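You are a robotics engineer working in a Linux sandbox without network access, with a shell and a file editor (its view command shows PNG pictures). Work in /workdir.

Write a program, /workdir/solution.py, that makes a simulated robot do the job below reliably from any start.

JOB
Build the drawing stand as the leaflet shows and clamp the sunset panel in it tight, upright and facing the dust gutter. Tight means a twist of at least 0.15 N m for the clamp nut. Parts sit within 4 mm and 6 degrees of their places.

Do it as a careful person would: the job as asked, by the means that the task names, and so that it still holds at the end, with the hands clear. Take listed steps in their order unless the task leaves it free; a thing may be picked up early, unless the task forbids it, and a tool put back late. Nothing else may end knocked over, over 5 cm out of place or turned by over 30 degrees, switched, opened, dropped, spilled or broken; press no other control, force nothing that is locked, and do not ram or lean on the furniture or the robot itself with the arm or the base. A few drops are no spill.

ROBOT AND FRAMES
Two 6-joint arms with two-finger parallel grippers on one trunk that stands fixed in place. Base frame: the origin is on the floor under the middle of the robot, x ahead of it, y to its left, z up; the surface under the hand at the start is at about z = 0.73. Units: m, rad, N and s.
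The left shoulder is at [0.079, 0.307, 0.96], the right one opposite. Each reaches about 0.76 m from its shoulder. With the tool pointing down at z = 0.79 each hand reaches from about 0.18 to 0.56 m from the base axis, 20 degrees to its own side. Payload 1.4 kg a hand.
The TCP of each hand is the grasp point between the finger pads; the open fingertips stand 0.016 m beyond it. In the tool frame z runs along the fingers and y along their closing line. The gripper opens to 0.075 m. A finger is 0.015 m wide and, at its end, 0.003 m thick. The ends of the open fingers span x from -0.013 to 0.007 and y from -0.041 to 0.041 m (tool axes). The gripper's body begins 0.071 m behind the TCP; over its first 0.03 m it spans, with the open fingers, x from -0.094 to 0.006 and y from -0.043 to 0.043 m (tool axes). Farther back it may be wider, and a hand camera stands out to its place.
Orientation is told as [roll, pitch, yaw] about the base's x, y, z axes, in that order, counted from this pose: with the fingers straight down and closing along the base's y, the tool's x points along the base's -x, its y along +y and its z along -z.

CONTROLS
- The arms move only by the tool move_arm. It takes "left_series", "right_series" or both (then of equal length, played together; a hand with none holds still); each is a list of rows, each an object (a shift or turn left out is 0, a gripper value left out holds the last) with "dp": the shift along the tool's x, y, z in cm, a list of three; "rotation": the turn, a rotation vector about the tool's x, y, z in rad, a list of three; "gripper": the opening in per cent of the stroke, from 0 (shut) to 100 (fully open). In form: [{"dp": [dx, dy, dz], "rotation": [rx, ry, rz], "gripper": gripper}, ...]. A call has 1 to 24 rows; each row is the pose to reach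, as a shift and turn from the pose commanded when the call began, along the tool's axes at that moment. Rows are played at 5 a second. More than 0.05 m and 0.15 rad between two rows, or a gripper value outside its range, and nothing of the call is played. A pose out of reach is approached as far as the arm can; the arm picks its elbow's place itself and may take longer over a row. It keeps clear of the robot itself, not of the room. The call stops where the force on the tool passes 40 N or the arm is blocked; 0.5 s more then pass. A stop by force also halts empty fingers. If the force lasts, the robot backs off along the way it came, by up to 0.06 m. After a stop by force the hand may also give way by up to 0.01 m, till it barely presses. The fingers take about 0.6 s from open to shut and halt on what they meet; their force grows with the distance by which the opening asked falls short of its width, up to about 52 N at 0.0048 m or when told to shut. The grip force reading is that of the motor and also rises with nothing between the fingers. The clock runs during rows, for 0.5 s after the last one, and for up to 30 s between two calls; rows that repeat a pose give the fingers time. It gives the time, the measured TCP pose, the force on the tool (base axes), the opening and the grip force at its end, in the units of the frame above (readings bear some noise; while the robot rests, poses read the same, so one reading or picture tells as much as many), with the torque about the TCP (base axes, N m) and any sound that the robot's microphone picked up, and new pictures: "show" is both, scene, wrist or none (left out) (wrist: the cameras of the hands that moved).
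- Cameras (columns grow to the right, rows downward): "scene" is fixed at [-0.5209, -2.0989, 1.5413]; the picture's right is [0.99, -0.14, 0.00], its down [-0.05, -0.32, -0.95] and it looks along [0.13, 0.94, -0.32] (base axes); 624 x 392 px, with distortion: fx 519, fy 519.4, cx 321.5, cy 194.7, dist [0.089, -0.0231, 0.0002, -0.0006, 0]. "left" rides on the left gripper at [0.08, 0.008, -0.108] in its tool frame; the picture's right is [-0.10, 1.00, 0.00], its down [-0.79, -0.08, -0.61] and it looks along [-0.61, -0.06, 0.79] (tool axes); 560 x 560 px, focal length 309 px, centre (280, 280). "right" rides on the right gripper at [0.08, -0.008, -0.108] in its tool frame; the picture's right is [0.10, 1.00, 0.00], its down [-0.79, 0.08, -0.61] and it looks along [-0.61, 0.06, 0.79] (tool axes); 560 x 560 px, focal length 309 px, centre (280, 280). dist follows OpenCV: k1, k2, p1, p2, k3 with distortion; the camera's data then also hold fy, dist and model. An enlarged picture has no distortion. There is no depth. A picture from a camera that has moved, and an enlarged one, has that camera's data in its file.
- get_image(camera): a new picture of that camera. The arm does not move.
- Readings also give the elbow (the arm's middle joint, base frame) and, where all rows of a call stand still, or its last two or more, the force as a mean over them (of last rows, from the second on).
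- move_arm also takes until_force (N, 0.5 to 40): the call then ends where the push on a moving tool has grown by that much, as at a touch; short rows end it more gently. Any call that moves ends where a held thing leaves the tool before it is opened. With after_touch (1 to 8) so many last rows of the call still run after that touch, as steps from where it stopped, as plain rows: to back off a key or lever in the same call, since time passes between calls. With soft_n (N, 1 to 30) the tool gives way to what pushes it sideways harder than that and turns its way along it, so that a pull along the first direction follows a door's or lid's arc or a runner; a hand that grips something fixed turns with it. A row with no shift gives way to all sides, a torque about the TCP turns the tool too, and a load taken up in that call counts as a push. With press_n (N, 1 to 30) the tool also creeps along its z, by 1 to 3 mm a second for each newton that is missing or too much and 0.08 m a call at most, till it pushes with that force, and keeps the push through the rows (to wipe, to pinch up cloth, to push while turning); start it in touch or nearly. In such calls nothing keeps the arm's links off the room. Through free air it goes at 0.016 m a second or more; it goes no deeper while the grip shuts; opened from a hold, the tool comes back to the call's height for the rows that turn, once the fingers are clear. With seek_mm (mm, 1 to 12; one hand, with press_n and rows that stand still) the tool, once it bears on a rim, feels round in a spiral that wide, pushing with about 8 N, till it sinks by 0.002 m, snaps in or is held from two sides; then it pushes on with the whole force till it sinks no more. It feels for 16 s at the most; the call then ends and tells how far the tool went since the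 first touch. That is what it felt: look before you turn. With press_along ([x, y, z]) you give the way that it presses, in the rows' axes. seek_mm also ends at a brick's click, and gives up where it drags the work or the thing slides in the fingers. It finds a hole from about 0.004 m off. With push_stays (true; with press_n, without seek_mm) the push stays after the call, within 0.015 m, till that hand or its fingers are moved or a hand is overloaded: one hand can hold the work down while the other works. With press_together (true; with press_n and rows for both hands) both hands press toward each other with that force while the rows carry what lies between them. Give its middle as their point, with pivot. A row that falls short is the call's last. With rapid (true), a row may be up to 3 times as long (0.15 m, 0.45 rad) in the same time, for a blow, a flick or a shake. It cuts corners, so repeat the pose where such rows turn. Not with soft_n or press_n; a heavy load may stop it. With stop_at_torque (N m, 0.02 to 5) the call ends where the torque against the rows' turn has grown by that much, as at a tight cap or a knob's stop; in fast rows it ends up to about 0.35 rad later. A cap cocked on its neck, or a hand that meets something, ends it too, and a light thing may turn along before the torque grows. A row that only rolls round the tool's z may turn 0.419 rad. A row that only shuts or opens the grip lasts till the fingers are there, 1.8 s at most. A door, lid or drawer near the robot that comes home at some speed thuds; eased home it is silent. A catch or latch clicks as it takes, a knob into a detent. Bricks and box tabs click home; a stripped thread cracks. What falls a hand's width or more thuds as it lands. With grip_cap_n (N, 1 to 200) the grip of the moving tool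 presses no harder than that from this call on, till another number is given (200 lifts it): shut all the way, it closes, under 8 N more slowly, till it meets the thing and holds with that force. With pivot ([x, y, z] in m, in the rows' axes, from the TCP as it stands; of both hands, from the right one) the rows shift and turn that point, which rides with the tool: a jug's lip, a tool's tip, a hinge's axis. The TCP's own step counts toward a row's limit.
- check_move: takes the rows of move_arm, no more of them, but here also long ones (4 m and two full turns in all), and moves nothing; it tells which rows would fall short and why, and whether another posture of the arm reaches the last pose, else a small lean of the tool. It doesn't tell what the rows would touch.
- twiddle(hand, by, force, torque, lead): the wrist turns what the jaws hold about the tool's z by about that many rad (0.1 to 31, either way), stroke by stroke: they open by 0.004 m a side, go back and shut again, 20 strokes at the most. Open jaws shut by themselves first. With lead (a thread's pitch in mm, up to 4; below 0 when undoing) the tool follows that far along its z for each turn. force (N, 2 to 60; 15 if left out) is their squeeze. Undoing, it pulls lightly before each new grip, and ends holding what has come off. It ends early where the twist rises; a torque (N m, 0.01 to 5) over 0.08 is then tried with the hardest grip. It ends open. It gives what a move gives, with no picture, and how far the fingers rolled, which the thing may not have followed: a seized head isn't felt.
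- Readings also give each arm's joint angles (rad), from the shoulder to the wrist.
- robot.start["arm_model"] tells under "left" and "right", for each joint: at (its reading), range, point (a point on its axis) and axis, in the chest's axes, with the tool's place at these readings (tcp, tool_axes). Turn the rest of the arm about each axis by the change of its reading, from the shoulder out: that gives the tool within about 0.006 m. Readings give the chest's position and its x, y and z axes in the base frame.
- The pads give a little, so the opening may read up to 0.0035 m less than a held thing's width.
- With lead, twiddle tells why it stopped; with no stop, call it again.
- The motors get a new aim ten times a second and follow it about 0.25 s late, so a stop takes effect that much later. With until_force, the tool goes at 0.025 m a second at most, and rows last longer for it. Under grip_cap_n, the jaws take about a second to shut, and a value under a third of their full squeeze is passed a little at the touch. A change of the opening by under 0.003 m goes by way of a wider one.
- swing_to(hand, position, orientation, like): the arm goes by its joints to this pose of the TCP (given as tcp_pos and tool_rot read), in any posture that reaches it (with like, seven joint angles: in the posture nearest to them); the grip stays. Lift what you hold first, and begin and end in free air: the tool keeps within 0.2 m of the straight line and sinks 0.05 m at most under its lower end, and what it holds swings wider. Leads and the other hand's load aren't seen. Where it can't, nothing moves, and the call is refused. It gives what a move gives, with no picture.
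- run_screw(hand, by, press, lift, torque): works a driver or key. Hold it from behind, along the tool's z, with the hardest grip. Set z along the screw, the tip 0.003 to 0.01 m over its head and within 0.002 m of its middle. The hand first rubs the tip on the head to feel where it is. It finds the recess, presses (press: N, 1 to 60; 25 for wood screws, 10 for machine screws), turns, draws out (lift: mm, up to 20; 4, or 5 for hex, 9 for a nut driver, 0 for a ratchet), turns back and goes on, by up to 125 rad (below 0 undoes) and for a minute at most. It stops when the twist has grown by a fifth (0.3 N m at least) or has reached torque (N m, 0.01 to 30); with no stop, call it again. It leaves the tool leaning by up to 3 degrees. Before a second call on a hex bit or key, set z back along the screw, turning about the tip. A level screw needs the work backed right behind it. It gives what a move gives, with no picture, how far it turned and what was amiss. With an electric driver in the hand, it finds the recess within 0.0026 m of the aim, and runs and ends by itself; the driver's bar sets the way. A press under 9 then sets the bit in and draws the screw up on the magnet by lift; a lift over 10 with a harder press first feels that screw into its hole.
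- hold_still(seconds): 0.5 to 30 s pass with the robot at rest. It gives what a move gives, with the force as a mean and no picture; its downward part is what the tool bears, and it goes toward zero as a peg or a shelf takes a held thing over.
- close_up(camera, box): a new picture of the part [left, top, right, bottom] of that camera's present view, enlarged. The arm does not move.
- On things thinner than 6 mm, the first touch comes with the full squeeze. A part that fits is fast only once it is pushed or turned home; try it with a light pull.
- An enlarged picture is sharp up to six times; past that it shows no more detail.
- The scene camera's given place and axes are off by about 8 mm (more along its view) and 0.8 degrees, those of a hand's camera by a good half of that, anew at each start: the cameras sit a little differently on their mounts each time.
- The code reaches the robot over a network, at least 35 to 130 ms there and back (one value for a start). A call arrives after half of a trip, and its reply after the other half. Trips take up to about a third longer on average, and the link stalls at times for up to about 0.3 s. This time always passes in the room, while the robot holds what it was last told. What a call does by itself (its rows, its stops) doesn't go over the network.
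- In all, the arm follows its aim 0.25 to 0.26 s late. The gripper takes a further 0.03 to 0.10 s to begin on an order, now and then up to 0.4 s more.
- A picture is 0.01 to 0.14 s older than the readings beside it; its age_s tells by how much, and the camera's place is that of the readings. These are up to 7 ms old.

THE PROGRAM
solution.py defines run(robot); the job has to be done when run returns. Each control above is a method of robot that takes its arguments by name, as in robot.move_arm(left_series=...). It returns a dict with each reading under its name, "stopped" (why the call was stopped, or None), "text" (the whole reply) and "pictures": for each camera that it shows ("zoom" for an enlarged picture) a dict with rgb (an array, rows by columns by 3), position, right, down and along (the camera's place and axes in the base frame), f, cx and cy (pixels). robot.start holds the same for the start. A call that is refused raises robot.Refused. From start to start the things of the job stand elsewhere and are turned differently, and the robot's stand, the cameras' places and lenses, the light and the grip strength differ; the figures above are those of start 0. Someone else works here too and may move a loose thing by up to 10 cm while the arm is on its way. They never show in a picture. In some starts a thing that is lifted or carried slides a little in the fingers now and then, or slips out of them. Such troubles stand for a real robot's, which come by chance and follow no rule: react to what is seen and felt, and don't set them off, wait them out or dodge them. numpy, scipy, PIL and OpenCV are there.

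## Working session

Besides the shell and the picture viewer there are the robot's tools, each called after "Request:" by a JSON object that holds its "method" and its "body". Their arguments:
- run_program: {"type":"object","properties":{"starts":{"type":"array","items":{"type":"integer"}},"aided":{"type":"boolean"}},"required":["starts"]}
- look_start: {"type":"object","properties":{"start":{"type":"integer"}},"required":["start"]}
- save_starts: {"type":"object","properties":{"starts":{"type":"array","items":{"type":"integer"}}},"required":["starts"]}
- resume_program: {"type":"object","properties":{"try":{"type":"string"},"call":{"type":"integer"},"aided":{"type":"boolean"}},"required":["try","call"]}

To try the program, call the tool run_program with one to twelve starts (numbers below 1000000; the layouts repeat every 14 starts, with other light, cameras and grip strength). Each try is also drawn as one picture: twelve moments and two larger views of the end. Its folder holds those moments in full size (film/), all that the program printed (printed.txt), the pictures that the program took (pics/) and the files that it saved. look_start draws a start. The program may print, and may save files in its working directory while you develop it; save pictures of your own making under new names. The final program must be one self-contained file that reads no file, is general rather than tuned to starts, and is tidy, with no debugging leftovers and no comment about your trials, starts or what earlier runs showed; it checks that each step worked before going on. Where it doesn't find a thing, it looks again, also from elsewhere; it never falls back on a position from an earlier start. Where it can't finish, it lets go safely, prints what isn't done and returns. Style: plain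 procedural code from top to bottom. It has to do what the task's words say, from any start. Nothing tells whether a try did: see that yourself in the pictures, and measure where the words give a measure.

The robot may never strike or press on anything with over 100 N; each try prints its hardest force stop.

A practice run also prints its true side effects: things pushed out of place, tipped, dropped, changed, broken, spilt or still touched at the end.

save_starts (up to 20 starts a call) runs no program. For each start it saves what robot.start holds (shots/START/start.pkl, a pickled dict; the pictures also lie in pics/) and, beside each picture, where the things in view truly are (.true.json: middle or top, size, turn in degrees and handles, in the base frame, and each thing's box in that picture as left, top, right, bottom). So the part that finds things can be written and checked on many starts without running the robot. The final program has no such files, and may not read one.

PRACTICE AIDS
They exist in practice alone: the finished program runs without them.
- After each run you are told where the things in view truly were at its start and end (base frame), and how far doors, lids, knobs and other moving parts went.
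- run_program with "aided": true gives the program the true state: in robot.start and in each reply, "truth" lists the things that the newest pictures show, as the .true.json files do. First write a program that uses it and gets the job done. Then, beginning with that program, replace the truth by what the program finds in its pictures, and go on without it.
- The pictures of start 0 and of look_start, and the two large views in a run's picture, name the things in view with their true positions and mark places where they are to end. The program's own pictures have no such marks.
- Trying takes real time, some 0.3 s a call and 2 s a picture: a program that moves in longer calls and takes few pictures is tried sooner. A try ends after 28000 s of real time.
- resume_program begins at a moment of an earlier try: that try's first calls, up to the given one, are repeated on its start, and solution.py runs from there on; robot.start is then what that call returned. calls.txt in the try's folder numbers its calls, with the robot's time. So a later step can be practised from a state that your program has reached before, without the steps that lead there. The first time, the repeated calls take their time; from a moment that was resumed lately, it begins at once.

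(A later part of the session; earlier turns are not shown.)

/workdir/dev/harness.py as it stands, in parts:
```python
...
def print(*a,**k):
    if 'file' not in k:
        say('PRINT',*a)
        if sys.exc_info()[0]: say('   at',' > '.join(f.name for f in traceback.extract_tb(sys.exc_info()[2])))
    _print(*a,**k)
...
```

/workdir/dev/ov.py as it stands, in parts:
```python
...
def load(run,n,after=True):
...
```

Request:
{"method": "run_program", "body": {"starts": [84,85,86,87,88,89,90], "aided": false}}

```text
start 84: the program ran to its end; ended at 1041 s after 547 calls; force stops 0; side effects: none; picture: runs/062_start84/film.png
truly, at the start (base frame, m): stand base middle [0.411, 0.019, 0.759], turned -160.0 degrees; stand post middle [0.467, -0.275, 0.748], turned -180.0 degrees; stand post middle [0.523, -0.275, 0.748], turned -180.0 degrees; head rail middle [0.579, -0.275, 0.762], turned -90.0 degrees; grooved ledge middle [0.409, 0.205, 0.749], turned -175.0 degrees; dust gutter middle [0.545, 0.235, 0.749], turned -90.0 degrees; sunset panel middle [0.659, -0.225, 0.829], turned -90.0 degrees; panel clamp middle [0.672, 0.112, 0.75], turned 14.0 degrees; clamp nut middle [0.592, -0.465, 0.737], turned 171.0 degrees; press nut middle [0.485, 0.4, 0.737], turned -90.0 degrees; press nut middle [0.485, 0.47, 0.737], turned -90.0 degrees; rammer middle [0.552, 0.435, 0.756], turned -90.0 degrees; rammer middle [0.552, 0.383, 0.756], turned -90.0 degrees; rammer middle [0.552, 0.487, 0.756], turned -90.0 degrees; rammer holder middle [0.575, 0.435, 0.74], turned -90.0 degrees; rammer middle [0.598, 0.409, 0.756], turned -90.0 degrees
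truly, at the end (base frame, m): stand base middle [0.329, -0.096, 0.752], turned -90.0 degrees; stand post middle [0.369, -0.166, 0.835], turned 89.0 degrees; stand post middle [0.369, -0.026, 0.835], turned -90.0 degrees; head rail middle [0.369, -0.096, 0.933], turned 90.0 degrees; grooved ledge middle [0.341, -0.097, 0.772], turned -90.0 degrees; dust gutter middle [0.294, -0.097, 0.765], turned 90.0 degrees; sunset panel middle [0.351, -0.096, 0.85], turned -90.0 degrees; panel clamp middle [0.361, -0.095, 0.931], turned -90.0 degrees; clamp nut middle [0.369, -0.096, 0.949], turned 111.0 degrees; press nut middle [0.485, 0.4, 0.737], turned -90.0 degrees; press nut middle [0.485, 0.47, 0.737], turned -90.0 degrees; rammer middle [0.552, 0.383, 0.756], turned -90.0 degrees; rammer middle [0.552, 0.435, 0.756], turned -90.0 degrees; rammer middle [0.552, 0.487, 0.756], turned -90.0 degrees; rammer middle [0.598, 0.409, 0.756], turned -90.0 degrees
The stand is built and the panel is clamped; the nut took 0.47 N m.

start 85: the program ran to its end; ended at 999 s after 542 calls; force stops 0; side effects: none; picture: runs/062_start85/film.png
truly, at the start (base frame, m): stand base middle [0.349, 0.023, 0.759], turned -19.0 degrees; stand post middle [0.417, -0.225, 0.748], turned 180.0 degrees; stand post middle [0.473, -0.225, 0.748], turned 180.0 degrees; head rail middle [0.26, -0.277, 0.753], turned 66.0 degrees; grooved ledge middle [0.457, 0.285, 0.751], turned -70.0 degrees; dust gutter middle [0.324, 0.285, 0.74], turned -67.0 degrees; sunset panel middle [0.609, -0.175, 0.829], turned -90.0 degrees; panel clamp middle [0.568, 0.24, 0.75], turned 57.0 degrees; clamp nut middle [0.622, -0.422, 0.737], turned 62.0 degrees; slotted block middle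 [0.607, -0.175, 0.753], turned -90.0 degrees; drawing board middle [0.632, 0.025, 0.734], turned -90.0 degrees
truly, at the end (base frame, m): stand base middle [0.315, -0.1, 0.752], turned -90.0 degrees; stand post middle [0.355, -0.169, 0.835], turned -91.0 degrees; stand post middle [0.355, -0.029, 0.835], turned -91.0 degrees; head rail middle [0.355, -0.099, 0.934], turned -91.0 degrees; grooved ledge middle [0.327, -0.099, 0.772], turned -90.0 degrees; dust gutter middle [0.279, -0.1, 0.765], turned 90.0 degrees; sunset panel middle [0.337, -0.097, 0.85], turned -91.0 degrees; panel clamp middle [0.347, -0.098, 0.931], turned -90.0 degrees; clamp nut middle [0.355, -0.099, 0.949], turned 38.0 degrees; press nut middle [0.435, 0.45, 0.737], turned -90.0 degrees; rammer middle [0.502, 0.433, 0.756], turned -90.0 degrees; press nut middle [0.435, 0.52, 0.737], turned -90.0 degrees; rammer middle [0.502, 0.485, 0.756], turned -90.0 degrees; rammer middle [0.502, 0.537, 0.756], turned -90.0 degrees; rammer middle [0.548, 0.459, 0.756], turned -90.0 degrees; rammer holder middle [0.525, 0.485, 0.74], turned -90.0 degrees
The stand is built and the panel is clamped; the nut took 0.36 N m.

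start 86: the program ran to its end; ended at 2502 s after 1328 calls; force stops 0; side effects: none; picture: runs/062_start86/film.png
truly, at the start (base frame, m): stand base middle [0.433, 0.075, 0.761], turned 81.0 degrees; stand post middle [0.419, -0.185, 0.748], turned 180.0 degrees; stand post middle [0.475, -0.185, 0.748], turned 180.0 degrees; head rail middle [0.613, -0.32, 0.761], turned -30.0 degrees; grooved ledge middle [0.604, 0.166, 0.751], turned -70.0 degrees; dust gutter middle [0.547, 0.378, 0.749], turned -25.0 degrees; sunset panel middle [0.611, -0.135, 0.829], turned -90.0 degrees; panel clamp middle [0.38, 0.277, 0.746], turned 112.0 degrees; clamp nut middle [0.339, -0.134, 0.737], turned 119.0 degrees; drawing board middle [0.634, 0.065, 0.734], turned -90.0 degrees; press nut middle [0.435, 0.5, 0.737], turned -90.0 degrees; rammer middle [0.502, 0.483, 0.756], turned -90.0 degrees
truly, at the end (base frame, m): stand base middle [0.316, -0.099, 0.752], turned -90.0 degrees; stand post middle [0.357, -0.169, 0.835], turned -90.0 degrees; stand post middle [0.357, -0.029, 0.835], turned 91.0 degrees; head rail middle [0.357, -0.099, 0.933], turned 90.0 degrees; grooved ledge middle [0.328, -0.099, 0.772], turned -90.0 degrees; dust gutter middle [0.282, -0.098, 0.765], turned -90.0 degrees; sunset panel middle [0.339, -0.101, 0.85], turned -90.0 degrees; panel clamp middle [0.35, -0.098, 0.931], turned -87.0 degrees; clamp nut middle [0.358, -0.099, 0.949], turned 132.0 degrees; press nut middle [0.435, 0.5, 0.737], turned -90.0 degrees; rammer middle [0.502, 0.483, 0.756], turned -90.0 degrees; rammer middle [0.502, 0.535, 0.756], turned -90.0 degrees; press nut middle [0.435, 0.57, 0.737], turned -90.0 degrees; rammer middle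 [0.548, 0.509, 0.756], turned -90.0 degrees; rammer middle [0.502, 0.587, 0.756], turned -90.0 degrees; rammer holder middle [0.525, 0.535, 0.74], turned -90.0 degrees
Trouble: the post 2 slipped out of the fingers
Trouble: the post 2 is not where it was
Trouble: the nut slipped out of the fingers
Trouble: the nut does not come home tight
Trouble: the nut is not on its stud
Trouble: cannot find the nut
Trouble: the fingers missed the nut
Trouble: the fingers missed the nut
Trouble: the fingers missed the nut
Trouble: the fingers missed the nut
Trouble: the fingers missed the nut
Trouble: the nut did not stay in its seat
Trouble: the fingers missed the nut
Trouble: the fingers missed the nut
Not done: the nut is not in its place; the nut is not tight.

start 87: the program ran to its end; ended at 1062 s after 580 calls; force stops 0; side effects: none; picture: runs/062_start87/film.png
truly, at the start (base frame, m): stand base middle [0.423, 0.033, 0.76], turned 3.0 degrees; stand post middle [0.467, -0.175, 0.748], turned -180.0 degrees; stand post middle [0.523, -0.175, 0.748], turned -180.0 degrees; head rail middle [0.579, -0.175, 0.762], turned -90.0 degrees; grooved ledge middle [0.529, 0.35, 0.751], turned -102.0 degrees; dust gutter middle [0.259, 0.29, 0.74], turned -88.0 degrees; sunset panel middle [0.659, -0.125, 0.829], turned -90.0 degrees; panel clamp middle [0.644, 0.346, 0.75], turned -143.0 degrees; clamp nut middle [0.288, -0.126, 0.737], turned -16.0 degrees
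truly, at the end (base frame, m): stand base middle [0.325, -0.104, 0.752], turned -91.0 degrees; stand post middle [0.363, -0.174, 0.835], turned -93.0 degrees; stand post middle [0.366, -0.034, 0.835], turned -93.0 degrees; head rail middle [0.365, -0.104, 0.934], turned -92.0 degrees; grooved ledge middle [0.337, -0.103, 0.772], turned -92.0 degrees; dust gutter middle [0.289, -0.103, 0.765], turned 89.0 degrees; sunset panel middle [0.347, -0.102, 0.85], turned -92.0 degrees; panel clamp middle [0.357, -0.103, 0.931], turned -91.0 degrees; clamp nut middle [0.365, -0.104, 0.949], turned 45.0 degrees; press nut middle [0.485, 0.5, 0.737], turned -90.0 degrees; rammer middle [0.552, 0.483, 0.756], turned -90.0 degrees; press nut middle [0.485, 0.57, 0.737], turned -90.0 degrees; rammer middle [0.552, 0.535, 0.756], turned -90.0 degrees
Trouble: the post 1 slipped out of the fingers
The stand is built and the panel is clamped; the nut took 0.36 N m.

start 88: the program ran to its end; ended at 1007 s after 535 calls; force stops 0; side effects: none; picture: runs/062_start88/film.png
truly, at the start (base frame, m): stand base middle [0.354, 0.014, 0.76], turned -39.0 degrees; stand post middle [0.417, -0.238, 0.748], turned -178.0 degrees; stand post middle [0.473, -0.236, 0.748], turned -178.0 degrees; head rail middle [0.645, -0.397, 0.759], turned -38.0 degrees; grooved ledge middle [0.352, 0.266, 0.75], turned -50.0 degrees; dust gutter middle [0.473, 0.275, 0.749], turned -88.0 degrees; sunset panel middle [0.607, -0.18, 0.829], turned -88.0 degrees; panel clamp middle [0.552, 0.324, 0.75], turned 161.0 degrees; clamp nut middle [0.621, -0.024, 0.746], turned -118.0 degrees; drawing board middle [0.621, 0.021, 0.734], turned -88.0 degrees
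truly, at the end (base frame, m): stand base middle [0.312, -0.103, 0.752], turned -89.0 degrees; stand post middle [0.352, -0.173, 0.835], turned 90.0 degrees; stand post middle [0.351, -0.033, 0.835], turned 89.0 degrees; head rail middle [0.352, -0.103, 0.933], turned 90.0 degrees; grooved ledge middle [0.324, -0.103, 0.772], turned -90.0 degrees; dust gutter middle [0.278, -0.104, 0.765], turned 91.0 degrees; sunset panel middle [0.334, -0.104, 0.85], turned -90.0 degrees; panel clamp middle [0.344, -0.103, 0.931], turned -89.0 degrees; clamp nut middle [0.352, -0.103, 0.949], turned -149.0 degrees; press nut middle [0.435, 0.5, 0.737], turned -90.0 degrees; rammer middle [0.502, 0.483, 0.756], turned -90.0 degrees; rammer middle [0.502, 0.535, 0.756], turned -90.0 degrees; press nut middle [0.435, 0.57, 0.737], turned -90.0 degrees; rammer middle [0.548, 0.509, 0.756], turned -90.0 degrees; rammer middle [0.502, 0.587, 0.756], turned -90.0 degrees; rammer holder middle [0.525, 0.535, 0.74], turned -90.0 degrees
Trouble: the gutter slipped out of the fingers
The stand is built and the panel is clamped; the nut took 0.33 N m.

start 89: the program ran to its end; ended at 1122 s after 607 calls; force stops 0; side effects: none; picture: runs/062_start89/film.png
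truly, at the start (base frame, m): stand base middle [0.376, -0.084, 0.76], turned 179.0 degrees; stand post middle [0.417, -0.325, 0.748], turned -180.0 degrees; stand post middle [0.473, -0.325, 0.748], turned -180.0 degrees; head rail middle [0.262, -0.266, 0.753], turned -132.0 degrees; grooved ledge middle [0.353, 0.112, 0.748], turned -132.0 degrees; dust gutter middle [0.495, 0.185, 0.749], turned -90.0 degrees; sunset panel middle [0.609, -0.275, 0.829], turned -90.0 degrees; panel clamp middle [0.579, 0.082, 0.75], turned -58.0 degrees; clamp nut middle [0.536, -0.441, 0.746], turned -33.0 degrees; slotted block middle [0.607, -0.275, 0.753], turned -90.0 degrees; press nut middle [0.435, 0.35, 0.737], turned -90.0 degrees; rammer middle [0.502, 0.333, 0.756], turned -90.0 degrees
truly, at the end (base frame, m): stand base middle [0.312, -0.095, 0.752], turned -93.0 degrees; stand post middle [0.349, -0.167, 0.835], turned -94.0 degrees; stand post middle [0.356, -0.027, 0.835], turned -94.0 degrees; head rail middle [0.352, -0.097, 0.933], turned -93.0 degrees; grooved ledge middle [0.324, -0.095, 0.772], turned -93.0 degrees; dust gutter middle [0.277, -0.094, 0.765], turned -93.0 degrees; sunset panel middle [0.334, -0.094, 0.85], turned -94.0 degrees; panel clamp middle [0.344, -0.096, 0.931], turned -93.0 degrees; clamp nut middle [0.352, -0.097, 0.949], turned -43.0 degrees; press nut middle [0.435, 0.35, 0.737], turned -90.0 degrees; press nut middle [0.435, 0.42, 0.737], turned -90.0 degrees; rammer middle [0.502, 0.385, 0.756], turned -90.0 degrees; rammer middle [0.502, 0.333, 0.756], turned -90.0 degrees; rammer middle [0.502, 0.437, 0.756], turned -90.0 degrees; rammer middle [0.548, 0.359, 0.756], turned -90.0 degrees; rammer holder middle [0.525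, 0.385, 0.74], turned -90.0 degrees
The stand is built and the panel is clamped; the nut took 0.37 N m.

start 90: the program ran to its end; ended at 1155 s after 649 calls; force stops 0; side effects: none; picture: runs/062_start90/film.png
truly, at the start (base frame, m): stand base middle [0.344, -0.092, 0.76], turned 6.0 degrees; stand post middle [0.379, -0.329, 0.748], turned 177.0 degrees; stand post middle [0.435, -0.332, 0.748], turned 177.0 degrees; head rail middle [0.491, -0.335, 0.762], turned -93.0 degrees; grooved ledge middle [0.547, -0.016, 0.751], turned -78.0 degrees; dust gutter middle [0.31, 0.127, 0.744], turned -121.0 degrees; sunset panel middle [0.573, -0.29, 0.829], turned -93.0 degrees; panel clamp middle [0.495, 0.254, 0.75], turned 20.0 degrees; clamp nut middle [0.648, -0.433, 0.746], turned 121.0 degrees; slotted block middle [0.571, -0.289, 0.753], turned -93.0 degrees; drawing board middle [0.607, -0.091, 0.734], turned -93.0 degrees; press nut middle [0.435, 0.35, 0.737], turned -90.0 degrees
truly, at the end (base frame, m): stand base middle [0.288, -0.1, 0.752], turned -93.0 degrees; stand post middle [0.332, -0.032, 0.835], turned 85.0 degrees; stand post middle [0.324, -0.172, 0.835], turned -95.0 degrees; head rail middle [0.328, -0.102, 0.933], turned -94.0 degrees; grooved ledge middle [0.3, -0.101, 0.772], turned -94.0 degrees; dust gutter middle [0.252, -0.098, 0.765], turned 87.0 degrees; sunset panel middle [0.31, -0.103, 0.85], turned -94.0 degrees; panel clamp middle [0.32, -0.101, 0.931], turned -93.0 degrees; clamp nut middle [0.328, -0.102, 0.949], turned 125.0 degrees; press nut middle [0.435, 0.35, 0.737], turned -90.0 degrees; press nut middle [0.435, 0.42, 0.737], turned -90.0 degrees; rammer middle [0.502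, 0.385, 0.756], turned -90.0 degrees; rammer middle [0.502, 0.333, 0.756], turned -90.0 degrees; rammer middle [0.502, 0.437, 0.756], turned -90.0 degrees; rammer middle [0.548, 0.359, 0.756], turned -90.0 degrees; rammer holder middle [0.525, 0.385, 0.74], turned -90.0 degrees
Trouble: the post 1 slipped out of the fingers
Trouble: the fingers missed the post 1
Trouble: the post 1 slipped out of the fingers
The stand is built and the panel is clamped; the nut took 0.39 N m.
```

```bash
cd /workdir; cat runs/062_start86/printed.txt; wc -l runs/062_start86/calls.txt; ls runs/062_start86/pics | wc -l; grep -n "twiddle" runs/062_start86/calls.txt | cut -c1-260; ls src; wc -l src/*
```

```text
Trouble: the post 2 slipped out of the fingers
Trouble: the post 2 is not where it was
Trouble: the nut slipped out of the fingers
Trouble: the nut does not come home tight
Trouble: the nut is not on its stud
Trouble: cannot find the nut
Trouble: the fingers missed the nut
Trouble: the fingers missed the nut
Trouble: the fingers missed the nut
Trouble: the fingers missed the nut
Trouble: the fingers missed the nut
Trouble: the nut did not stay in its seat
Trouble: the fingers missed the nut
Trouble: the fingers missed the nut
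Not done: the nut is not in its place; the nut is not tight.
1328 runs/062_start86/calls.txt
1002
p1_frames.py
p2_models.py
p3_filter.py
p4_edges.py
p5_motion.py
p6_look.py
p6z_find.py
p7_grasp.py
p7z_topple.py
p8_build.py
p9_fit.py
q1_nut.py
q2_job.py
   190 src/p1_frames.py
   148 src/p2_models.py
   142 src/p3_filter.py
   204 src/p4_edges.py
   333 src/p5_motion.py
   126 src/p6_look.py
   328 src/p6z_find.py
   329 src/p7_grasp.py
   116 src/p7z_topple.py
   203 src/p8_build.py
   318 src/p9_fit.py
    70 src/q1_nut.py
    60 src/q2_job.py
  2567 total
```

View /workdir/runs/062_start86/film.png

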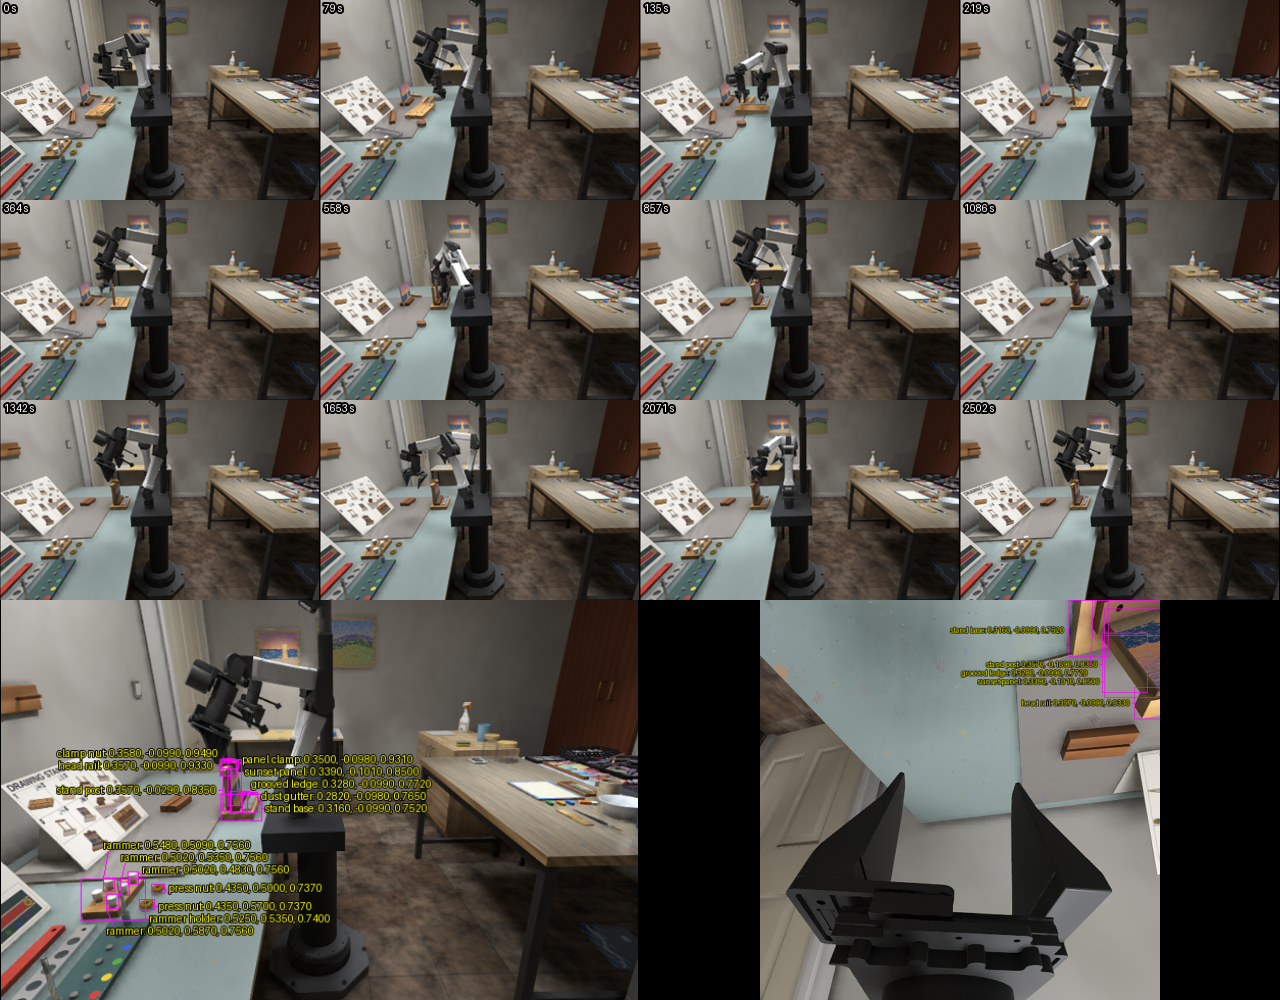

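```bash
cd /workdir; cat src/q1_nut.py src/q2_job.py; head -3 runs/062_start86/calls.txt | cut -c1-300; awk '{print $3,$4}' runs/062_start86/calls.txt | sort | uniq -c | sort -rn | head; ls runs/062_start86
```

```text
# ---------------------------------------------------------------- tightening the nut

NUT_HOME = shift(z=0.032)
THREAD_LEAD = 0.001 / (2 * PI)
ROLL = 1.6
TIGHT = 0.33


def nut_height(w):
    return (w.things["nut"].pose - NUT_HOME)[2, 3]


def nut_grips(hand, foot, rolls):
    """Tool poses that pinch the nut from above and follow it down its thread as they roll."""
    outward = math.atan2(*(foot - hand.shoulder[:3, 3])[1::-1])
    return frame(foot) @ shift(z=0.0195 - THREAD_LEAD * (ROLL - rolls)) @ turn(Z, outward + rolls) @ DOWN @ shift(-0.001)


def twist_felt(w, hand):
    """The twist on the nut by the lesser of two signs: how far the wrist's roll lags its aim, and the torque reading."""
    lag = (aimed_joints(hand) - hand.joints)[5]
    return min(9.7 * (lag - 0.006), w.reading[hand.name + "_moment"][2] + 0.05)


def turn_nut(w, hand, foot):
    """Turn the pinched nut through one stroke, in shorter steps as it comes home. Gives the twist at the end."""
    roll, felt, near = ROLL, 0.0, nut_height(w) < 0.0016
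    while roll > -ROLL and felt < TIGHT:
        step = min(0.12 if felt > 0.14 else 0.32 if near else 0.8, roll + ROLL + 0.001)
        rolls = np.linspace(roll, roll - step, 7)[1:]
        stopped = play(w, [(hand, bearing(hand, nut_grips(hand, foot, rolls), np.zeros(3), 1))])
        roll, felt = roll - step, twist_felt(w, hand)
        if stopped:
            break
    if felt > 0.14:
        ease = (aimed_joints(hand) - hand.joints)[5] + 0.06 * felt
        play(w, [(hand, aimed_joints(hand) - np.outer([0.5, 1], ease * np.eye(6)[5]))])
    return felt


def tighten(w):
    """Screw the nut down, stroke by stroke, until it is home and takes about twice the twist that the job asks."""
    nut, rail, rolls = w.things["nut"], w.things["rail"], np.linspace(-ROLL, ROLL, 9)
    hand = max(w.hands, key=lambda hand: reach(hand, nut_grips(hand, place_of(nut)[:3, 3], rolls))[2].min())
    park(w, other_hand(w, hand))
    travel(w, hand, postures_for(hand, shift(z=0.018) @ nut_grips(hand, place_of(nut)[:3, 3], rolls[-1])), 0.04)
    for _ in range(24):
        add_doubt(w, nut, [0.0001, 0.0001, 0.0005, 0.001, 0.001, 0.001])
        add_doubt(w, w.things["base"], 0.3 * NUDGED)
        look(w, hand, nut, w.things["clamp"])
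        if nut.trust < 0:
            note_fall(w, nut)
            raise Failed("the nut is not on its stud")
        foot = place_of(nut)[:3, 3]
        glide(w, hand, nut_grips(hand, foot, rolls[-1]), 0.008, True)
        set_grip(w, hand, 0)
        gripped = abs(hand.width - 0.0255) < 0.003
        felt = turn_nut(w, hand, foot) if gripped else 0.0
        set_grip(w, hand, 0.04)
        if felt >= TIGHT or not gripped:
            break
        nut.pose = shift(z=-np.clip(nut_height(w), 0, 2 * ROLL * THREAD_LEAD)) @ nut.pose
        back = postures_for(hand, nut_grips(hand, foot, rolls))
        go_through(w, hand, back[back[:, 5] < hand.joints[5]], 0.045)
    glide(w, hand, shift(z=0.018) @ tool_pose(hand), 0.01)
    if felt < TIGHT or nut_height(w) > 0.0025:
        raise Failed("the nut does not come home tight")
    w.nut_twist = felt


# ---------------------------------------------------------------- the job

MOST_MOVES, MOST_TROUBLES = 80, 16


def loose_parts(w):
    """The parts that are not known to sit in their seats, in the leaflet's order."""
    return [w.things[name] for name in JOINTS if not w.things[name].sits]


def next_move(w):
    """Do the next thing that the job needs."""
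    loose = loose_parts(w)
    if any(thing.carrier is None and thing.trust <= 0 for thing in w.things.values()):
        survey(w)
    elif loose and not is_hand(loose[0].carrier) and seems_seated(w, loose[0]):
        check_seat(w, loose[0])
    elif len(loose) == len(JOINTS) and not on_site(w):
        place_base(w)
    elif loose:
        add_part(w, loose[0])
    else:
        tighten(w)


def empty_hands(w):
    for hand in w.hands:
        if held_by(w, hand):
            put_aside(w, held_by(w, hand))
        elif hand.width < 0.003:
            set_grip(w, hand, 0.01)


def attempt(step, w, *arguments):
    """Do a step and tell whether it went well."""
    try:
        step(w, *arguments)
    except (Failed, w.robot.Refused, IndexError, ValueError) as trouble:
        print("Trouble:", trouble)
        return False
    return True


def run(robot):
    w, troubles = new_world(robot), 0
    for _ in range(MOST_MOVES):
        if w.nut_twist >= TIGHT or troubles >= MOST_TROUBLES:
            break
        if not attempt(next_move, w):
            troubles += 1
            if w.things["base"].trust > 0 and not is_hand(w.things["panel"].carrier):
                attempt(empty_hands, w)
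            troubles += 0 if attempt(survey, w) else 3
    attempt(empty_hands, w)
    for hand in w.hands:
        attempt(park, w, hand)
    if w.nut_twist >= TIGHT:
        print(f"The stand is built and the panel is clamped; the nut took {w.nut_twist:.2f} N m.")
    else:
        print("Not done:", *(f"the {part.name} is not in its place;" for part in loose_parts(w)), "the nut is not tight.")
1 1.6 s move_arm
2 3.1 s move_arm
3 3.2 s get_image
    830 s move_arm
    433 s get_image
     65 s close_up
calls.txt
film
film.png
pics
printed.txt
solution.py
```

```bash
cd /workdir; cat src/p9_fit.py
```

```text
# ---------------------------------------------------------------- fitting the parts

def joint(parent, seat, entry, clear=20):
    """A part's seat on its parent, how far above it the two first meet, and how much higher it hangs clear (mm)."""
    return SimpleNamespace(parent=parent, seat=frame(np.array(seat) * MM), entry=entry * MM, hover=(entry + clear) * MM)


def filled_in(*stages):
    """Columns of numbers that run evenly from stage to stage. Each stage begins with the number of its row."""
    rows, *columns = np.transpose(stages)
    return np.array([np.interp(np.arange(rows[-1] + 1), rows, column) for column in columns])


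JOINTS = {"post 1": joint("base", (-70, 40, 105), 20),
          "post 2": joint("base", (70, 40, 105), 20),
          "ledge": joint("base", (0, 12, 30), 14),
          "gutter": joint("base", (0, -35, 25.2), 4.8),
          "rail": joint("base", (0, 40, 180), 20, 28),
          "panel": joint("ledge", (0, 10, 8.5), 15.5),
          "clamp": joint("rail", (0, -7.6, 10), 25, 35),
          "nut": joint("rail", (0, 0, 38), 9, 25)}
# Ways into a seat: how far the leading point is drawn towards the hand, sways to and fro, and is over the rim (mm);
# how far the part leans to the front (rad), and how hard it is pushed down (N).
# The panel's leading corner sways until it catches in the groove, and is then drawn to the groove's end.
STRAIGHT_IN = filled_in((0, 0, 0, 2.5, 0, 0), (4, 0, 0, -0.2, 0, 0.8), (9, 0, 0, -0.8, 0, 2), (19, 0, 0, -1.5, 0, 2),
                        (23, 0, 0, -4, 0, 1.6))
CORNER_FIRST = filled_in((0, -4, 0, 4.5, 0.14, 0), (2, -4, 5.5, 4, 0.14, 0), (56, -4, 5.5, -2.5, 0.14, 0),
                         (60, -4, 0, -3.5, 0.05, 0), (68, 4, 0, -4, 0, 0), (71, 4, 0, -5, 0, 1))
MOST_DROOP = 0.09
SEATED = np.array([0.0004, 0.0004, 0.0002, 0.003, 0.003, 0.006])


def parent_of(w, thing):
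    return w.things[JOINTS[thing.name].parent]


def seat_of(w, thing):
    """Where the thing belongs in its parent's frame, turned (if it is symmetric) the way nearest to how it is now."""
    seats = JOINTS[thing.name].seat @ SYMMETRIES[thing.kind]
    return seats[norm(untwist(inv(place_of(thing)) @ place_of(parent_of(w, thing)) @ seats)[:, 3:], axis=1).argmin()]


def meeting_points(thing, seat):
    """Points, in the thing's frame, where it meets its parent: the lowest, if it comes aslant."""
    if thing.kind in ("clamp", "nut"):
        return apply(inv(seat), JOINTS["nut"].seat[:3, 3] + 0.008 * np.array([[1, 0, 0], [-1, 0, 0]]))
    heights = corners(thing, seat)[:, 2]
    return corners(thing, np.eye(4))[heights < heights.min() + 0.001]


def seat_miss(w, thing, seat):
    """How far these points are from their places, in the parent's axes."""
    points = meeting_points(thing, seat)
    return apply(inv(place_of(parent_of(w, thing))) @ place_of(thing), points) - apply(seat, points)


def above_seat(w, thing, seat, height, front=0.0):
    """The tool pose that holds the thing this high above its seat."""
    return place_of(parent_of(w, thing)) @ shift(0, -front, height) @ seat @ inv(thing.pose)


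def mouth(thing, seat):
    """The middle of where the thing first meets its parent, in the parent's frame."""
    return apply(seat, meeting_points(thing, seat)).mean(0) + [0, 0, JOINTS[thing.name].entry]


def watch_joint(w, hand, thing):
    """Bring a free hand's camera to where it sees the thing meet the stand."""
    parent = parent_of(w, thing)
    mates = [w.things["post 1"], w.things["post 2"]] if thing.kind == "rail" else [parent]
    return go_to_see(w, hand, apply(place_of(parent), mouth(thing, JOINTS[thing.name].seat))[0], [thing, *mates])


def look_from_both(w, hand, thing):
    """Look at the thing and the stand with the hand that fits it and, enlarged, with the other one."""
    parent, base = parent_of(w, thing), w.things["base"]
    around = apply(place_of(parent), mouth(thing, JOINTS[thing.name].seat) + 0.06 * np.r_[np.eye(3), -np.eye(3)])
    seen = [look(w, hand, thing, parent, base),
            look(w, other_hand(w, hand), thing, parent, base, zoom_on=np.r_[corners(thing), around])]
    return any(seen) and min(parent.trust, base.trust) > 0


def droop(thing):
    """How far (rad) the free end of a held panel has swung down in the fingers."""
    grip = GRIPS[thing.kind].tools[thing.moves[-1].grip]
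    return (grip @ thing.pose)[2, 0] * np.sign(grip[0, 3]) if thing.kind == "panel" else 0.0


def hangs_badly(w, thing, seat):
    """Whether a held panel droops much, or so that the arm could not lead it into the groove."""
    if droop(thing) < 0.03:
        return False
    entry = above_seat(w, thing, way_in(thing, aslant(thing, seat, 0.08))[0], 0)
    return droop(thing) > MOST_DROOP or reach(thing.carrier, entry)[2].min() < -0.005


def level_panel(w, panel, seat):
    """Push a drooping panel level on the ledge's top, with a lighter grip. The wrist yields, so it turns farther."""
    hand, grip = panel.carrier, GRIPS["panel"].tools[panel.moves[-1].grip]
    level = frame((inv(panel.pose) @ shift(z=0.008))[:3, 3], grip[:3, :3]) @ shift(z=-0.008)
    tool = place_of(parent_of(w, panel)) @ shift(0, -0.01, JOINTS["panel"].entry + 0.003) @ aslant(panel, seat, -0.13) @ level
    travel(w, hand, postures_for(hand, shift(z=0.035 + 0.18 * droop(panel)) @ tool))
    look(w, hand, panel, w.things["base"])
    try:
        play(w, [(hand, evenly(hand, postures_for(hand, straight(tool_pose(hand), tool)), 0.003))], grip_cap_n=28)
    finally:
        set_grip(w, hand, 0, grip_cap_n=200)
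    assume(w, panel, hand, tool_pose(hand) @ inv(level), IN_HAND, tool_pose(hand))
    glide(w, hand, shift(z=0.04) @ tool, 0.005)


def bring_over_seat(w, thing, seat):
    hand, fit = thing.carrier, JOINTS[thing.name]
    front = 0.04 if thing.kind in ("ledge", "panel") else 0
    for _ in range(3):
        if hangs_badly(w, thing, seat):
            level_panel(w, thing, seat)
        travel(w, hand, postures_for(hand, above_seat(w, thing, seat, fit.hover, front)))
        loosen(w, thing, 0.3)
        allow_for_nudges(w)
        look(w, hand, thing, w.things["base"])
        if thing.kind == "panel":
            loosen(w, thing, 0.6)
            look_from_afar(w, other_hand(w, hand), thing)
        if not hangs_badly(w, thing, seat):
            break
    if droop(thing) > 1.5 * MOST_DROOP:
        raise Failed("the panel has swung down in the fingers")
    glide(w, hand, above_seat(w, thing, seat, fit.hover - 0.008), 0.008, True)
    watch_joint(w, other_hand(w, hand), thing)
    look_from_both(w, hand, thing)


def line_up(w, thing, seat, start):
    """Look and correct until the thing hangs at `start`, in its parent's frame."""
    hand = thing.carrier
    for _ in range(4):
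        points = apply(thing.pose, meeting_points(thing, seat))
        settle(w, hand, above_seat(w, thing, start, 0), points, 0.0008)
        loosen(w, thing, 0.04)
        seen = look_from_both(w, hand, thing)
        if seen and abs(apply(tool_pose(hand) - above_seat(w, thing, start, 0), points)).max() < 0.0013:
            return
        if not seen:
            watch_joint(w, other_hand(w, hand), thing)
    if not seen:
        w.things["base"].trust = min(w.things["base"].trust, parent_of(w, thing).trust)
        raise Failed(f"the pictures do not show the {thing.name} over its seat")


def way_in(thing, seat):
    """A held part's poses on its way past the rim, in its parent's frame, and how hard it is pushed at each."""
    drawn, sway, height, lean, push = CORNER_FIRST if thing.kind == "panel" else STRAIGHT_IN
    swaying = -sway * (np.sin(np.arange(len(sway)) * PI / 4) + 0.25)
    way = shift(gripped_end(thing.carrier, thing) * drawn * MM, swaying * MM, height * MM) @ frame(mouth(thing, seat))
    return way @ turn(X, lean) @ frame(rotation=seat[:3, :3]) @ frame(-meeting_points(thing, seat).mean(0)), push


def enter(w, thing, seat):
    """Line a part up over its seat and feel the way past the rim."""
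    hand, point = thing.carrier, meeting_points(thing, seat).mean(0)
    way, push = way_in(thing, seat)
    line_up(w, thing, seat, way[0])
    press_through(w, hand, bearing(hand, above_seat(w, thing, way, 0), apply(thing.pose, point)[0], push))


def has_entered(w, thing, seat):
    miss = seat_miss(w, thing, seat)
    return miss[:, 2].mean() < JOINTS[thing.name].entry - 0.0012 and abs(miss[:, :2]).max() < 0.007


def slide_home(w, thing, seat):
    """Slide a part down in short steps until it stops."""
    hand, point = thing.carrier, apply(thing.pose, meeting_points(thing, seat)).mean(0)
    relax(w, hand)
    while True:
        x, y, height = seat_miss(w, thing, seat).mean(0)
        heights = np.linspace(height, max(height - 0.005, min(height, 0) - 0.001), 5)
        press_through(w, hand, bearing(hand, above_seat(w, thing, shift(0.8 * x, 0.8 * y) @ seat, heights), point, 1.5))
        if heights[-1] < 0 or seat_miss(w, thing, seat)[:, 2].mean() > height - 0.0025:
            return


def allow_for_nudges(w):
    """The stand may have been shifted on the table, and its parts within their play."""
    add_doubt(w, w.things["base"], 0.5 * NUDGED)
    for part in known(w):
        if part.sits:
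            add_doubt(w, part, SEATED * ([3, 3, 1, 3, 2, 1] if part.kind in ("post", "rail") else 1))


def look_at_joint(w, thing):
    """Look again after a push."""
    loosen(w, thing, 0.15)
    allow_for_nudges(w)
    look_from_both(w, thing.carrier, thing)


def aslant(panel, seat, angle):
    """The panel's seat with its free end raised by this angle."""
    end = gripped_end(panel.carrier, panel)
    corner = shift(end * panel.shape.bounds[0, 1])
    return seat @ corner @ turn(Y, end * angle) @ inv(corner)


def put_into_seat(w, thing, seat):
    """Lower a part into its seat. Where it sticks on the rim, lift it and aim a little to the other side.

    The panel leads with its gripped corner, which is kept against the groove's end until the other one is in.
    """
    hand, offset = thing.carrier, np.zeros(2)
    slanted = aslant(thing, seat, 0.08) if thing.kind == "panel" else seat
    for count in range(7):
        enter(w, thing, shift(*offset) @ slanted)
        if not has_entered(w, thing, slanted):
            look_at_joint(w, thing)
        for angle in (0.08, 0.04) if thing.kind == "panel" and has_entered(w, thing, slanted) else ():
            slide_home(w, thing, shift(0.008 * gripped_end(hand, thing)) @ aslant(thing, seat, angle))
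        for near_enough in (0.0022, 0.003, 0.004):
            if has_entered(w, thing, slanted):
                slide_home(w, thing, seat)
                look_at_joint(w, thing)
                if seat_miss(w, thing, seat)[:, 2].max() < near_enough:
                    return
        offset = np.clip(offset - seat_miss(w, thing, slanted)[:, :2].mean(0), -0.003, 0.003) / 2 + w.random.normal(0, 0.0005, 2)
        offset[0] *= thing.kind != "panel"
        relax(w, hand)
        rise = max(JOINTS[thing.name].entry - seat_miss(w, thing, seat)[:, 2].min(), 0) + 0.005
        press_through(w, hand, postures_for(hand, shift(z=np.linspace(0, rise, 8)) @ tool_pose(hand)))
        if count % 2:
            watch_joint(w, other_hand(w, hand), thing)
    raise Failed(f"the {thing.name} does not go into its seat")


def ease_gutter_in(w, gutter, seat):
    """Let the light gutter find its shallow recess by its own weight.

    It is set down a little behind and beside its place, nudged forward by a finger, and drawn along to the recess's end.
    """
    hand, base, held = gutter.carrier, w.things["base"], inv(gutter.pose)
    beside, loose = -gripped_end(hand, gutter) * seat[0, 0], GRIPS["gutter"].widths[0] + 0.004

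    def move(*stages):
        x, y, z = filled_in(*stages) * MM
        press_through(w, hand, joints_for(hand, place_of(base) @ shift(beside * x, y, z) @ seat @ held)[0])

    line_up(w, gutter, seat, shift(0.006 * beside, 0.002, 0.0075) @ seat)
    move((0, 6, 2, 7.5), (3, 6, 2, 4.5))
    assume(w, gutter, base, place_of(base) @ seat, JUST_PUT)
    set_grip(w, hand, loose)
    move((0, 6, 2, 4.5), (2, 6, 0, 2), (9, 6, -7, 2), (11, 6, -7, 2), (15, 6, -0.5, 2))
    set_grip(w, hand, 0)
    move((0, 6, -0.5, 2), (9, -6.5, 0, 2), (11, -6.5, 0, 2))
    relax(w, hand)
    set_grip(w, hand, loose)
    move((0, -1, 0, 2), (4, -1, 5, 2), (10, -1, -5, 2), (14, -1, 0, 2))


def fit_part(w, thing, seat):
    """Put a held part into its seat and let go."""
    hand, parent = thing.carrier, parent_of(w, thing)
    bring_over_seat(w, thing, seat)
    if thing.kind == "gutter":
        ease_gutter_in(w, thing, seat)
    else:
        put_into_seat(w, thing, seat)
    doubt = [0.003, 0.002, 0.0015, 0.05, 0.015, 0.015] if thing.kind == "gutter" else 4 * SEATED
    assume(w, thing, parent, place_of(parent) @ JOINTS[thing.name].seat, doubt)
    let_go(w, hand, thing)
    if thing.kind == "post":
        set_grip(w, hand, STROKE)


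def seems_seated(w, thing):
    miss = seat_miss(w, thing, seat_of(w, thing))
    return abs(miss).max() < 0.008 and miss[:, 2].max() < (0.0024 if thing.kind == "gutter" else 0.004)


def square_up(w):
    """Take the parts that sit to be just where their seats are, whatever stray edges in the pictures made of them."""
    for part in (w.things[name] for name in JOINTS if w.things[name].sits):
        parent, lean = parent_of(w, part), [1, 1, 1, 15, 15, 1] if part.kind == "panel" else 1
        assume(w, part, parent, place_of(parent) @ JOINTS[part.name].seat, lean * SEATED, place_of(part))


def check_seat(w, thing):
    """Look, if need be from several places, whether a part that was let go sits where it belongs."""
    hand = thing.moves[-1].hand
    allow_for_nudges(w)
    for count in range(3):
        if count:
            watch_joint(w, other_hand(w, hand), thing)
        seen = look_from_both(w, hand, thing)
        if seems_seated(w, thing) and (seen or count and thing.trust > 0.3):
            thing.sits = True
            square_up(w)
            return
    assume(w, thing, None, place_of(thing), JUST_PUT)
    thing.fell |= not seen
    raise Failed(f"the {thing.name} did not stay in its seat")


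def add_part(w, thing):
    """One move towards having a part in its seat: the right way up, to where it can be gripped better, or into the seat."""
    plan = plan_aside if has_tumbled(thing) else plan_move
    square_up(w)
    if has_toppled(thing):
        rest_on_board(w, thing)
    if has_toppled(thing) and not scoop_counts(w, thing, [thing.pose])[0]:
        push_panel(w, thing)
    elif is_hand(thing.carrier) or take(w, thing, plan(w, thing)):
        move = thing.moves[-1]
        if move.seat is None:
            put_down(w, thing, move.goal)
        else:
            fit_part(w, thing, move.seat)
```

```bash
cd /workdir; python - <<'E'
import glob,json,os,numpy as np
from PIL import Image, ImageDraw
calls=[l.split() for l in open('runs/062_start86/calls.txt')]
pics=sorted(glob.glob('runs/062_start86/pics/*.png'))
print(len(pics), pics[:5])
ic=[c for c in calls if c[3]!='move_arm']
print(len(ic))
pics=pics[3:]
for c,p in zip(ic,pics):
    if 880<float(c[1])<1420:
        j=json.load(open(p[:-4]+'.json'))
        print(c[0],c[1],c[3],os.path.basename(p),np.round(j['position'],3))
E
```

```text
501 ['runs/062_start86/pics/000_left.png', 'runs/062_start86/pics/000_right.png', 'runs/062_start86/pics/000_scene.png', 'runs/062_start86/pics/003_left.png', 'runs/062_start86/pics/006_left.png']
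498
495 883.3 get_image 1393_right.png [ 0.203 -0.347  1.129]
497 886.7 get_image 139_zoom.png [ 0.256 -0.205  0.951]
499 889.1 get_image 143_right.png [ 0.387 -0.28   0.93 ]
501 892.3 get_image 145_right.png [ 0.371 -0.272  0.899]
503 894.6 get_image 149_right.png [ 0.37  -0.282  0.927]
505 896.6 get_image 156_left.png [0.149 0.173 1.158]
508 928.1 get_image 158_left.png [0.45  0.296 1.1  ]
511 936.0 get_image 161_left.png [0.397 0.213 1.015]
512 936.9 get_image 163_left.png [0.284 0.12  1.182]
514 939.1 get_image 165_left.png [0.34  0.371 1.155]
518 945.6 get_image 167_left.png [0.171 0.331 1.132]
521 956.4 get_image 170_right.png [ 0.143 -0.181  1.163]
524 962.9 get_image 173_right.png [ 0.445 -0.304  1.092]
525 963.2 close_up 175_right.png [ 0.405 -0.197  1.027]
529 972.5 get_image 177_right.png [ 0.286 -0.112  1.176]
530 973.0 close_up 179_right.png [ 0.328 -0.373  1.17 ]
534 982.2 get_image 181_right.png [ 0.162 -0.338  1.132]
535 982.6 close_up 185_right.png [ 0.418 -0.297  0.935]
539 992.0 get_image 189_right.png [ 0.426 -0.343  0.985]
540 992.5 close_up 190_right.png [ 0.426 -0.343  0.985]
550 1001.5 get_image 193_left.png [0.48  0.015 0.865]
551 1001.9 close_up 197_left.png [0.126 0.168 1.157]
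553 1003.2 get_image 199_left.png [0.431 0.327 1.05 ]
554 1003.8 close_up 202_left.png [0.42  0.174 0.983]
567 1018.4 get_image 204_left.png [0.302 0.134 1.166]
568 1018.8 close_up 206_left.png [0.315 0.399 1.16 ]
579 1027.3 get_image 208_left.png [0.18  0.348 1.13 ]
580 1027.8 close_up 211_right.png [ 0.143 -0.162  1.161]
591 1038.0 get_image 213_right.png [ 0.436 -0.281  1.067]
592 1038.3 close_up 216_right.png [ 0.385 -0.147  1.012]
603 1048.8 get_image 218_right.png [ 0.296 -0.11   1.14 ]
604 1049.3 close_up 220_right.png [ 0.292 -0.364  1.231]
606 1050.5 get_image 222_right.png [ 0.152 -0.338  1.144]
607 1051.0 close_up 225_right.png [ 0.471 -0.239  0.935]
613 1067.3 get_image 226_right.png [ 0.471 -0.239  0.935]
614 1067.6 close_up 228_right.png [ 0.472 -0.231  0.906]
618 1077.0 get_image 232_right.png [ 0.477 -0.238  0.932]
619 1077.4 close_up 235_right.png [ 0.2   -0.165  0.964]
622 1081.4 get_image 239_right.png [ 0.206 -0.16   0.952]
623 1081.8 close_up 240_zoom.png [ 0.16  -0.037  0.953]
626 1085.7 get_image 244_right.png [ 0.203 -0.16   0.943]
627 1086.2 close_up 245_zoom.png [ 0.16  -0.037  0.953]
630 1089.1 get_image 247_right.png [ 0.204 -0.161  0.943]
631 1089.6 close_up 248_zoom.png [ 0.16  -0.037  0.953]
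634 1095.2 get_image 256_right.png [ 0.207 -0.16   0.921]
642 1109.0 get_image 257_zoom.png [ 0.16  -0.038  0.953]
644 1112.6 get_image 261_right.png [ 0.186 -0.159  0.955]
646 1115.2 get_image 262_zoom.png [ 0.16  -0.038  0.953]
648 1118.2 get_image 266_left.png [0.546 0.288 0.899]
650 1121.1 get_image 268_left.png [0.549 0.289 0.87 ]
652 1123.2 get_image 272_left.png [0.544 0.293 0.895]
655 1127.1 get_image 275_left.png [0.305 0.041 0.908]
657 1130.5 get_image 279_left.png [0.344 0.038 0.891]
659 1132.7 get_image 280_zoom.png [ 0.058 -0.099  1.064]
661 1135.8 get_image 285_left.png [0.343 0.039 0.886]
663 1138.3 get_image 286_zoom.png [ 0.058 -0.099  1.064]
665 1140.2 get_image 292_left.png [0.344 0.04  0.887]
668 1150.2 get_image 293_zoom.png [ 0.059 -0.099  1.064]
672 1158.5 get_image 299_left.png [0.344 0.041 0.889]
674 1161.7 get_image 300_zoom.png [ 0.059 -0.099  1.064]
676 1164.1 get_image 302_left.png [0.344 0.041 0.889]
678 1167.0 get_image 303_zoom.png [ 0.059 -0.099  1.064]
680 1169.5 get_image 309_left.png [0.343 0.04  0.872]
682 1171.4 get_image 310_zoom.png [ 0.058 -0.099  1.064]
685 1175.1 get_image 314_left.png [0.342 0.043 0.91 ]
687 1178.9 get_image 315_zoom.png [ 0.058 -0.099  1.064]
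689 1181.5 get_image 319_left.png [0.461 0.432 0.9  ]
691 1184.5 get_image 321_left.png [0.464 0.436 0.872]
693 1187.0 get_image 325_left.png [0.462 0.439 0.897]
695 1189.1 get_image 329_left.png [0.301 0.009 0.896]
698 1211.8 get_image 332_left.png [0.301 0.008 0.888]
700 1215.5 get_image 333_zoom.png [ 0.258 -0.445  0.878]
702 1219.8 get_image 336_left.png [0.302 0.001 0.878]
704 1223.3 get_image 337_zoom.png [ 0.258 -0.445  0.878]
706 1225.6 get_image 340_left.png [0.303 0.006 0.872]
708 1227.7 get_image 341_zoom.png [ 0.258 -0.445  0.878]
711 1231.4 get_image 344_left.png [0.303 0.002 0.874]
713 1235.7 get_image 345_zoom.png [ 0.258 -0.445  0.878]
715 1238.0 get_image 357_left.png [0.301 0.012 0.912]
717 1241.6 get_image 358_zoom.png [ 0.258 -0.445  0.878]
719 1243.9 get_image 362_right.png [ 0.501 -0.28   0.885]
721 1245.8 get_image 364_right.png [ 0.504 -0.279  0.85 ]
724 1261.2 get_image 369_right.png [ 0.5   -0.278  0.877]
726 1265.2 get_image 372_right.png [ 0.36  -0.199  1.049]
728 1267.1 get_image 375_right.png [ 0.36 -0.2   1.04]
730 1269.7 get_image 376_zoom.png [ 0.113 -0.052  0.988]
732 1272.4 get_image 379_right.png [ 0.359 -0.199  1.024]
734 1274.8 get_image 380_zoom.png [ 0.113 -0.052  0.987]
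737 1278.5 get_image 388_right.png [ 0.356 -0.201  1.002]
739 1282.7 get_image 389_zoom.png [ 0.113 -0.052  0.987]
741 1285.7 get_image 392_right.png [ 0.356 -0.208  1.041]
743 1289.2 get_image 393_zoom.png [ 0.113 -0.052  0.987]
745 1292.1 get_image 398_right.png [ 0.579 -0.255  0.99 ]
747 1294.6 get_image 400_right.png [ 0.58  -0.245  0.962]
750 1311.8 get_image 406_right.png [ 0.566 -0.236  0.968]
752 1316.4 get_image 408_right.png [ 0.268 -0.202  0.996]
754 1318.9 get_image 410_left.png [ 0.12  -0.073  1.066]
756 1321.9 get_image 414_right.png [ 0.31  -0.2    0.984]
758 1325.3 get_image 415_zoom.png [ 0.146 -0.056  1.115]
760 1327.9 get_image 417_right.png [ 0.282 -0.212  0.973]
763 1333.0 get_image 418_zoom.png [ 0.146 -0.056  1.116]
765 1335.8 get_image 431_right.png [ 0.308 -0.201  0.958]
767 1338.4 get_image 432_zoom.png [ 0.147 -0.056  1.116]
769 1342.1 get_image 438_left.png [0.152 0.144 1.166]
771 1345.0 get_image 441_left.png [0.45  0.297 1.096]
773 1347.3 get_image 443_left.png [0.403 0.196 1.038]
776 1363.1 get_image 445_left.png [0.277 0.097 1.178]
778 1366.6 get_image 447_left.png [0.326 0.374 1.157]
780 1368.8 get_image 449_left.png [0.173 0.346 1.133]
782 1372.2 get_image 452_right.png [ 0.127 -0.168  1.156]
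784 1374.9 get_image 454_right.png [ 0.433 -0.34   1.085]
786 1377.0 get_image 456_right.png [ 0.391 -0.184  1.   ]
789 1380.3 get_image 458_right.png [ 0.315 -0.13   1.147]
791 1383.8 get_image 460_right.png [ 0.302 -0.415  1.168]
793 1386.3 get_image 462_right.png [ 0.157 -0.342  1.132]
795 1389.5 get_image 463_right.png [ 0.157 -0.342  1.132]
797 1392.1 get_image 464_left.png [0.164 0.346 1.13 ]
799 1394.2 get_image 467_left.png [0.286 0.248 0.904]
802 1412.1 get_image 469_left.png [0.289 0.248 0.875]
804 1416.2 get_image 474_left.png [0.285 0.248 0.9  ]
806 1419.7 get_image 476_left.png [ 0.422 -0.06   0.911]
```

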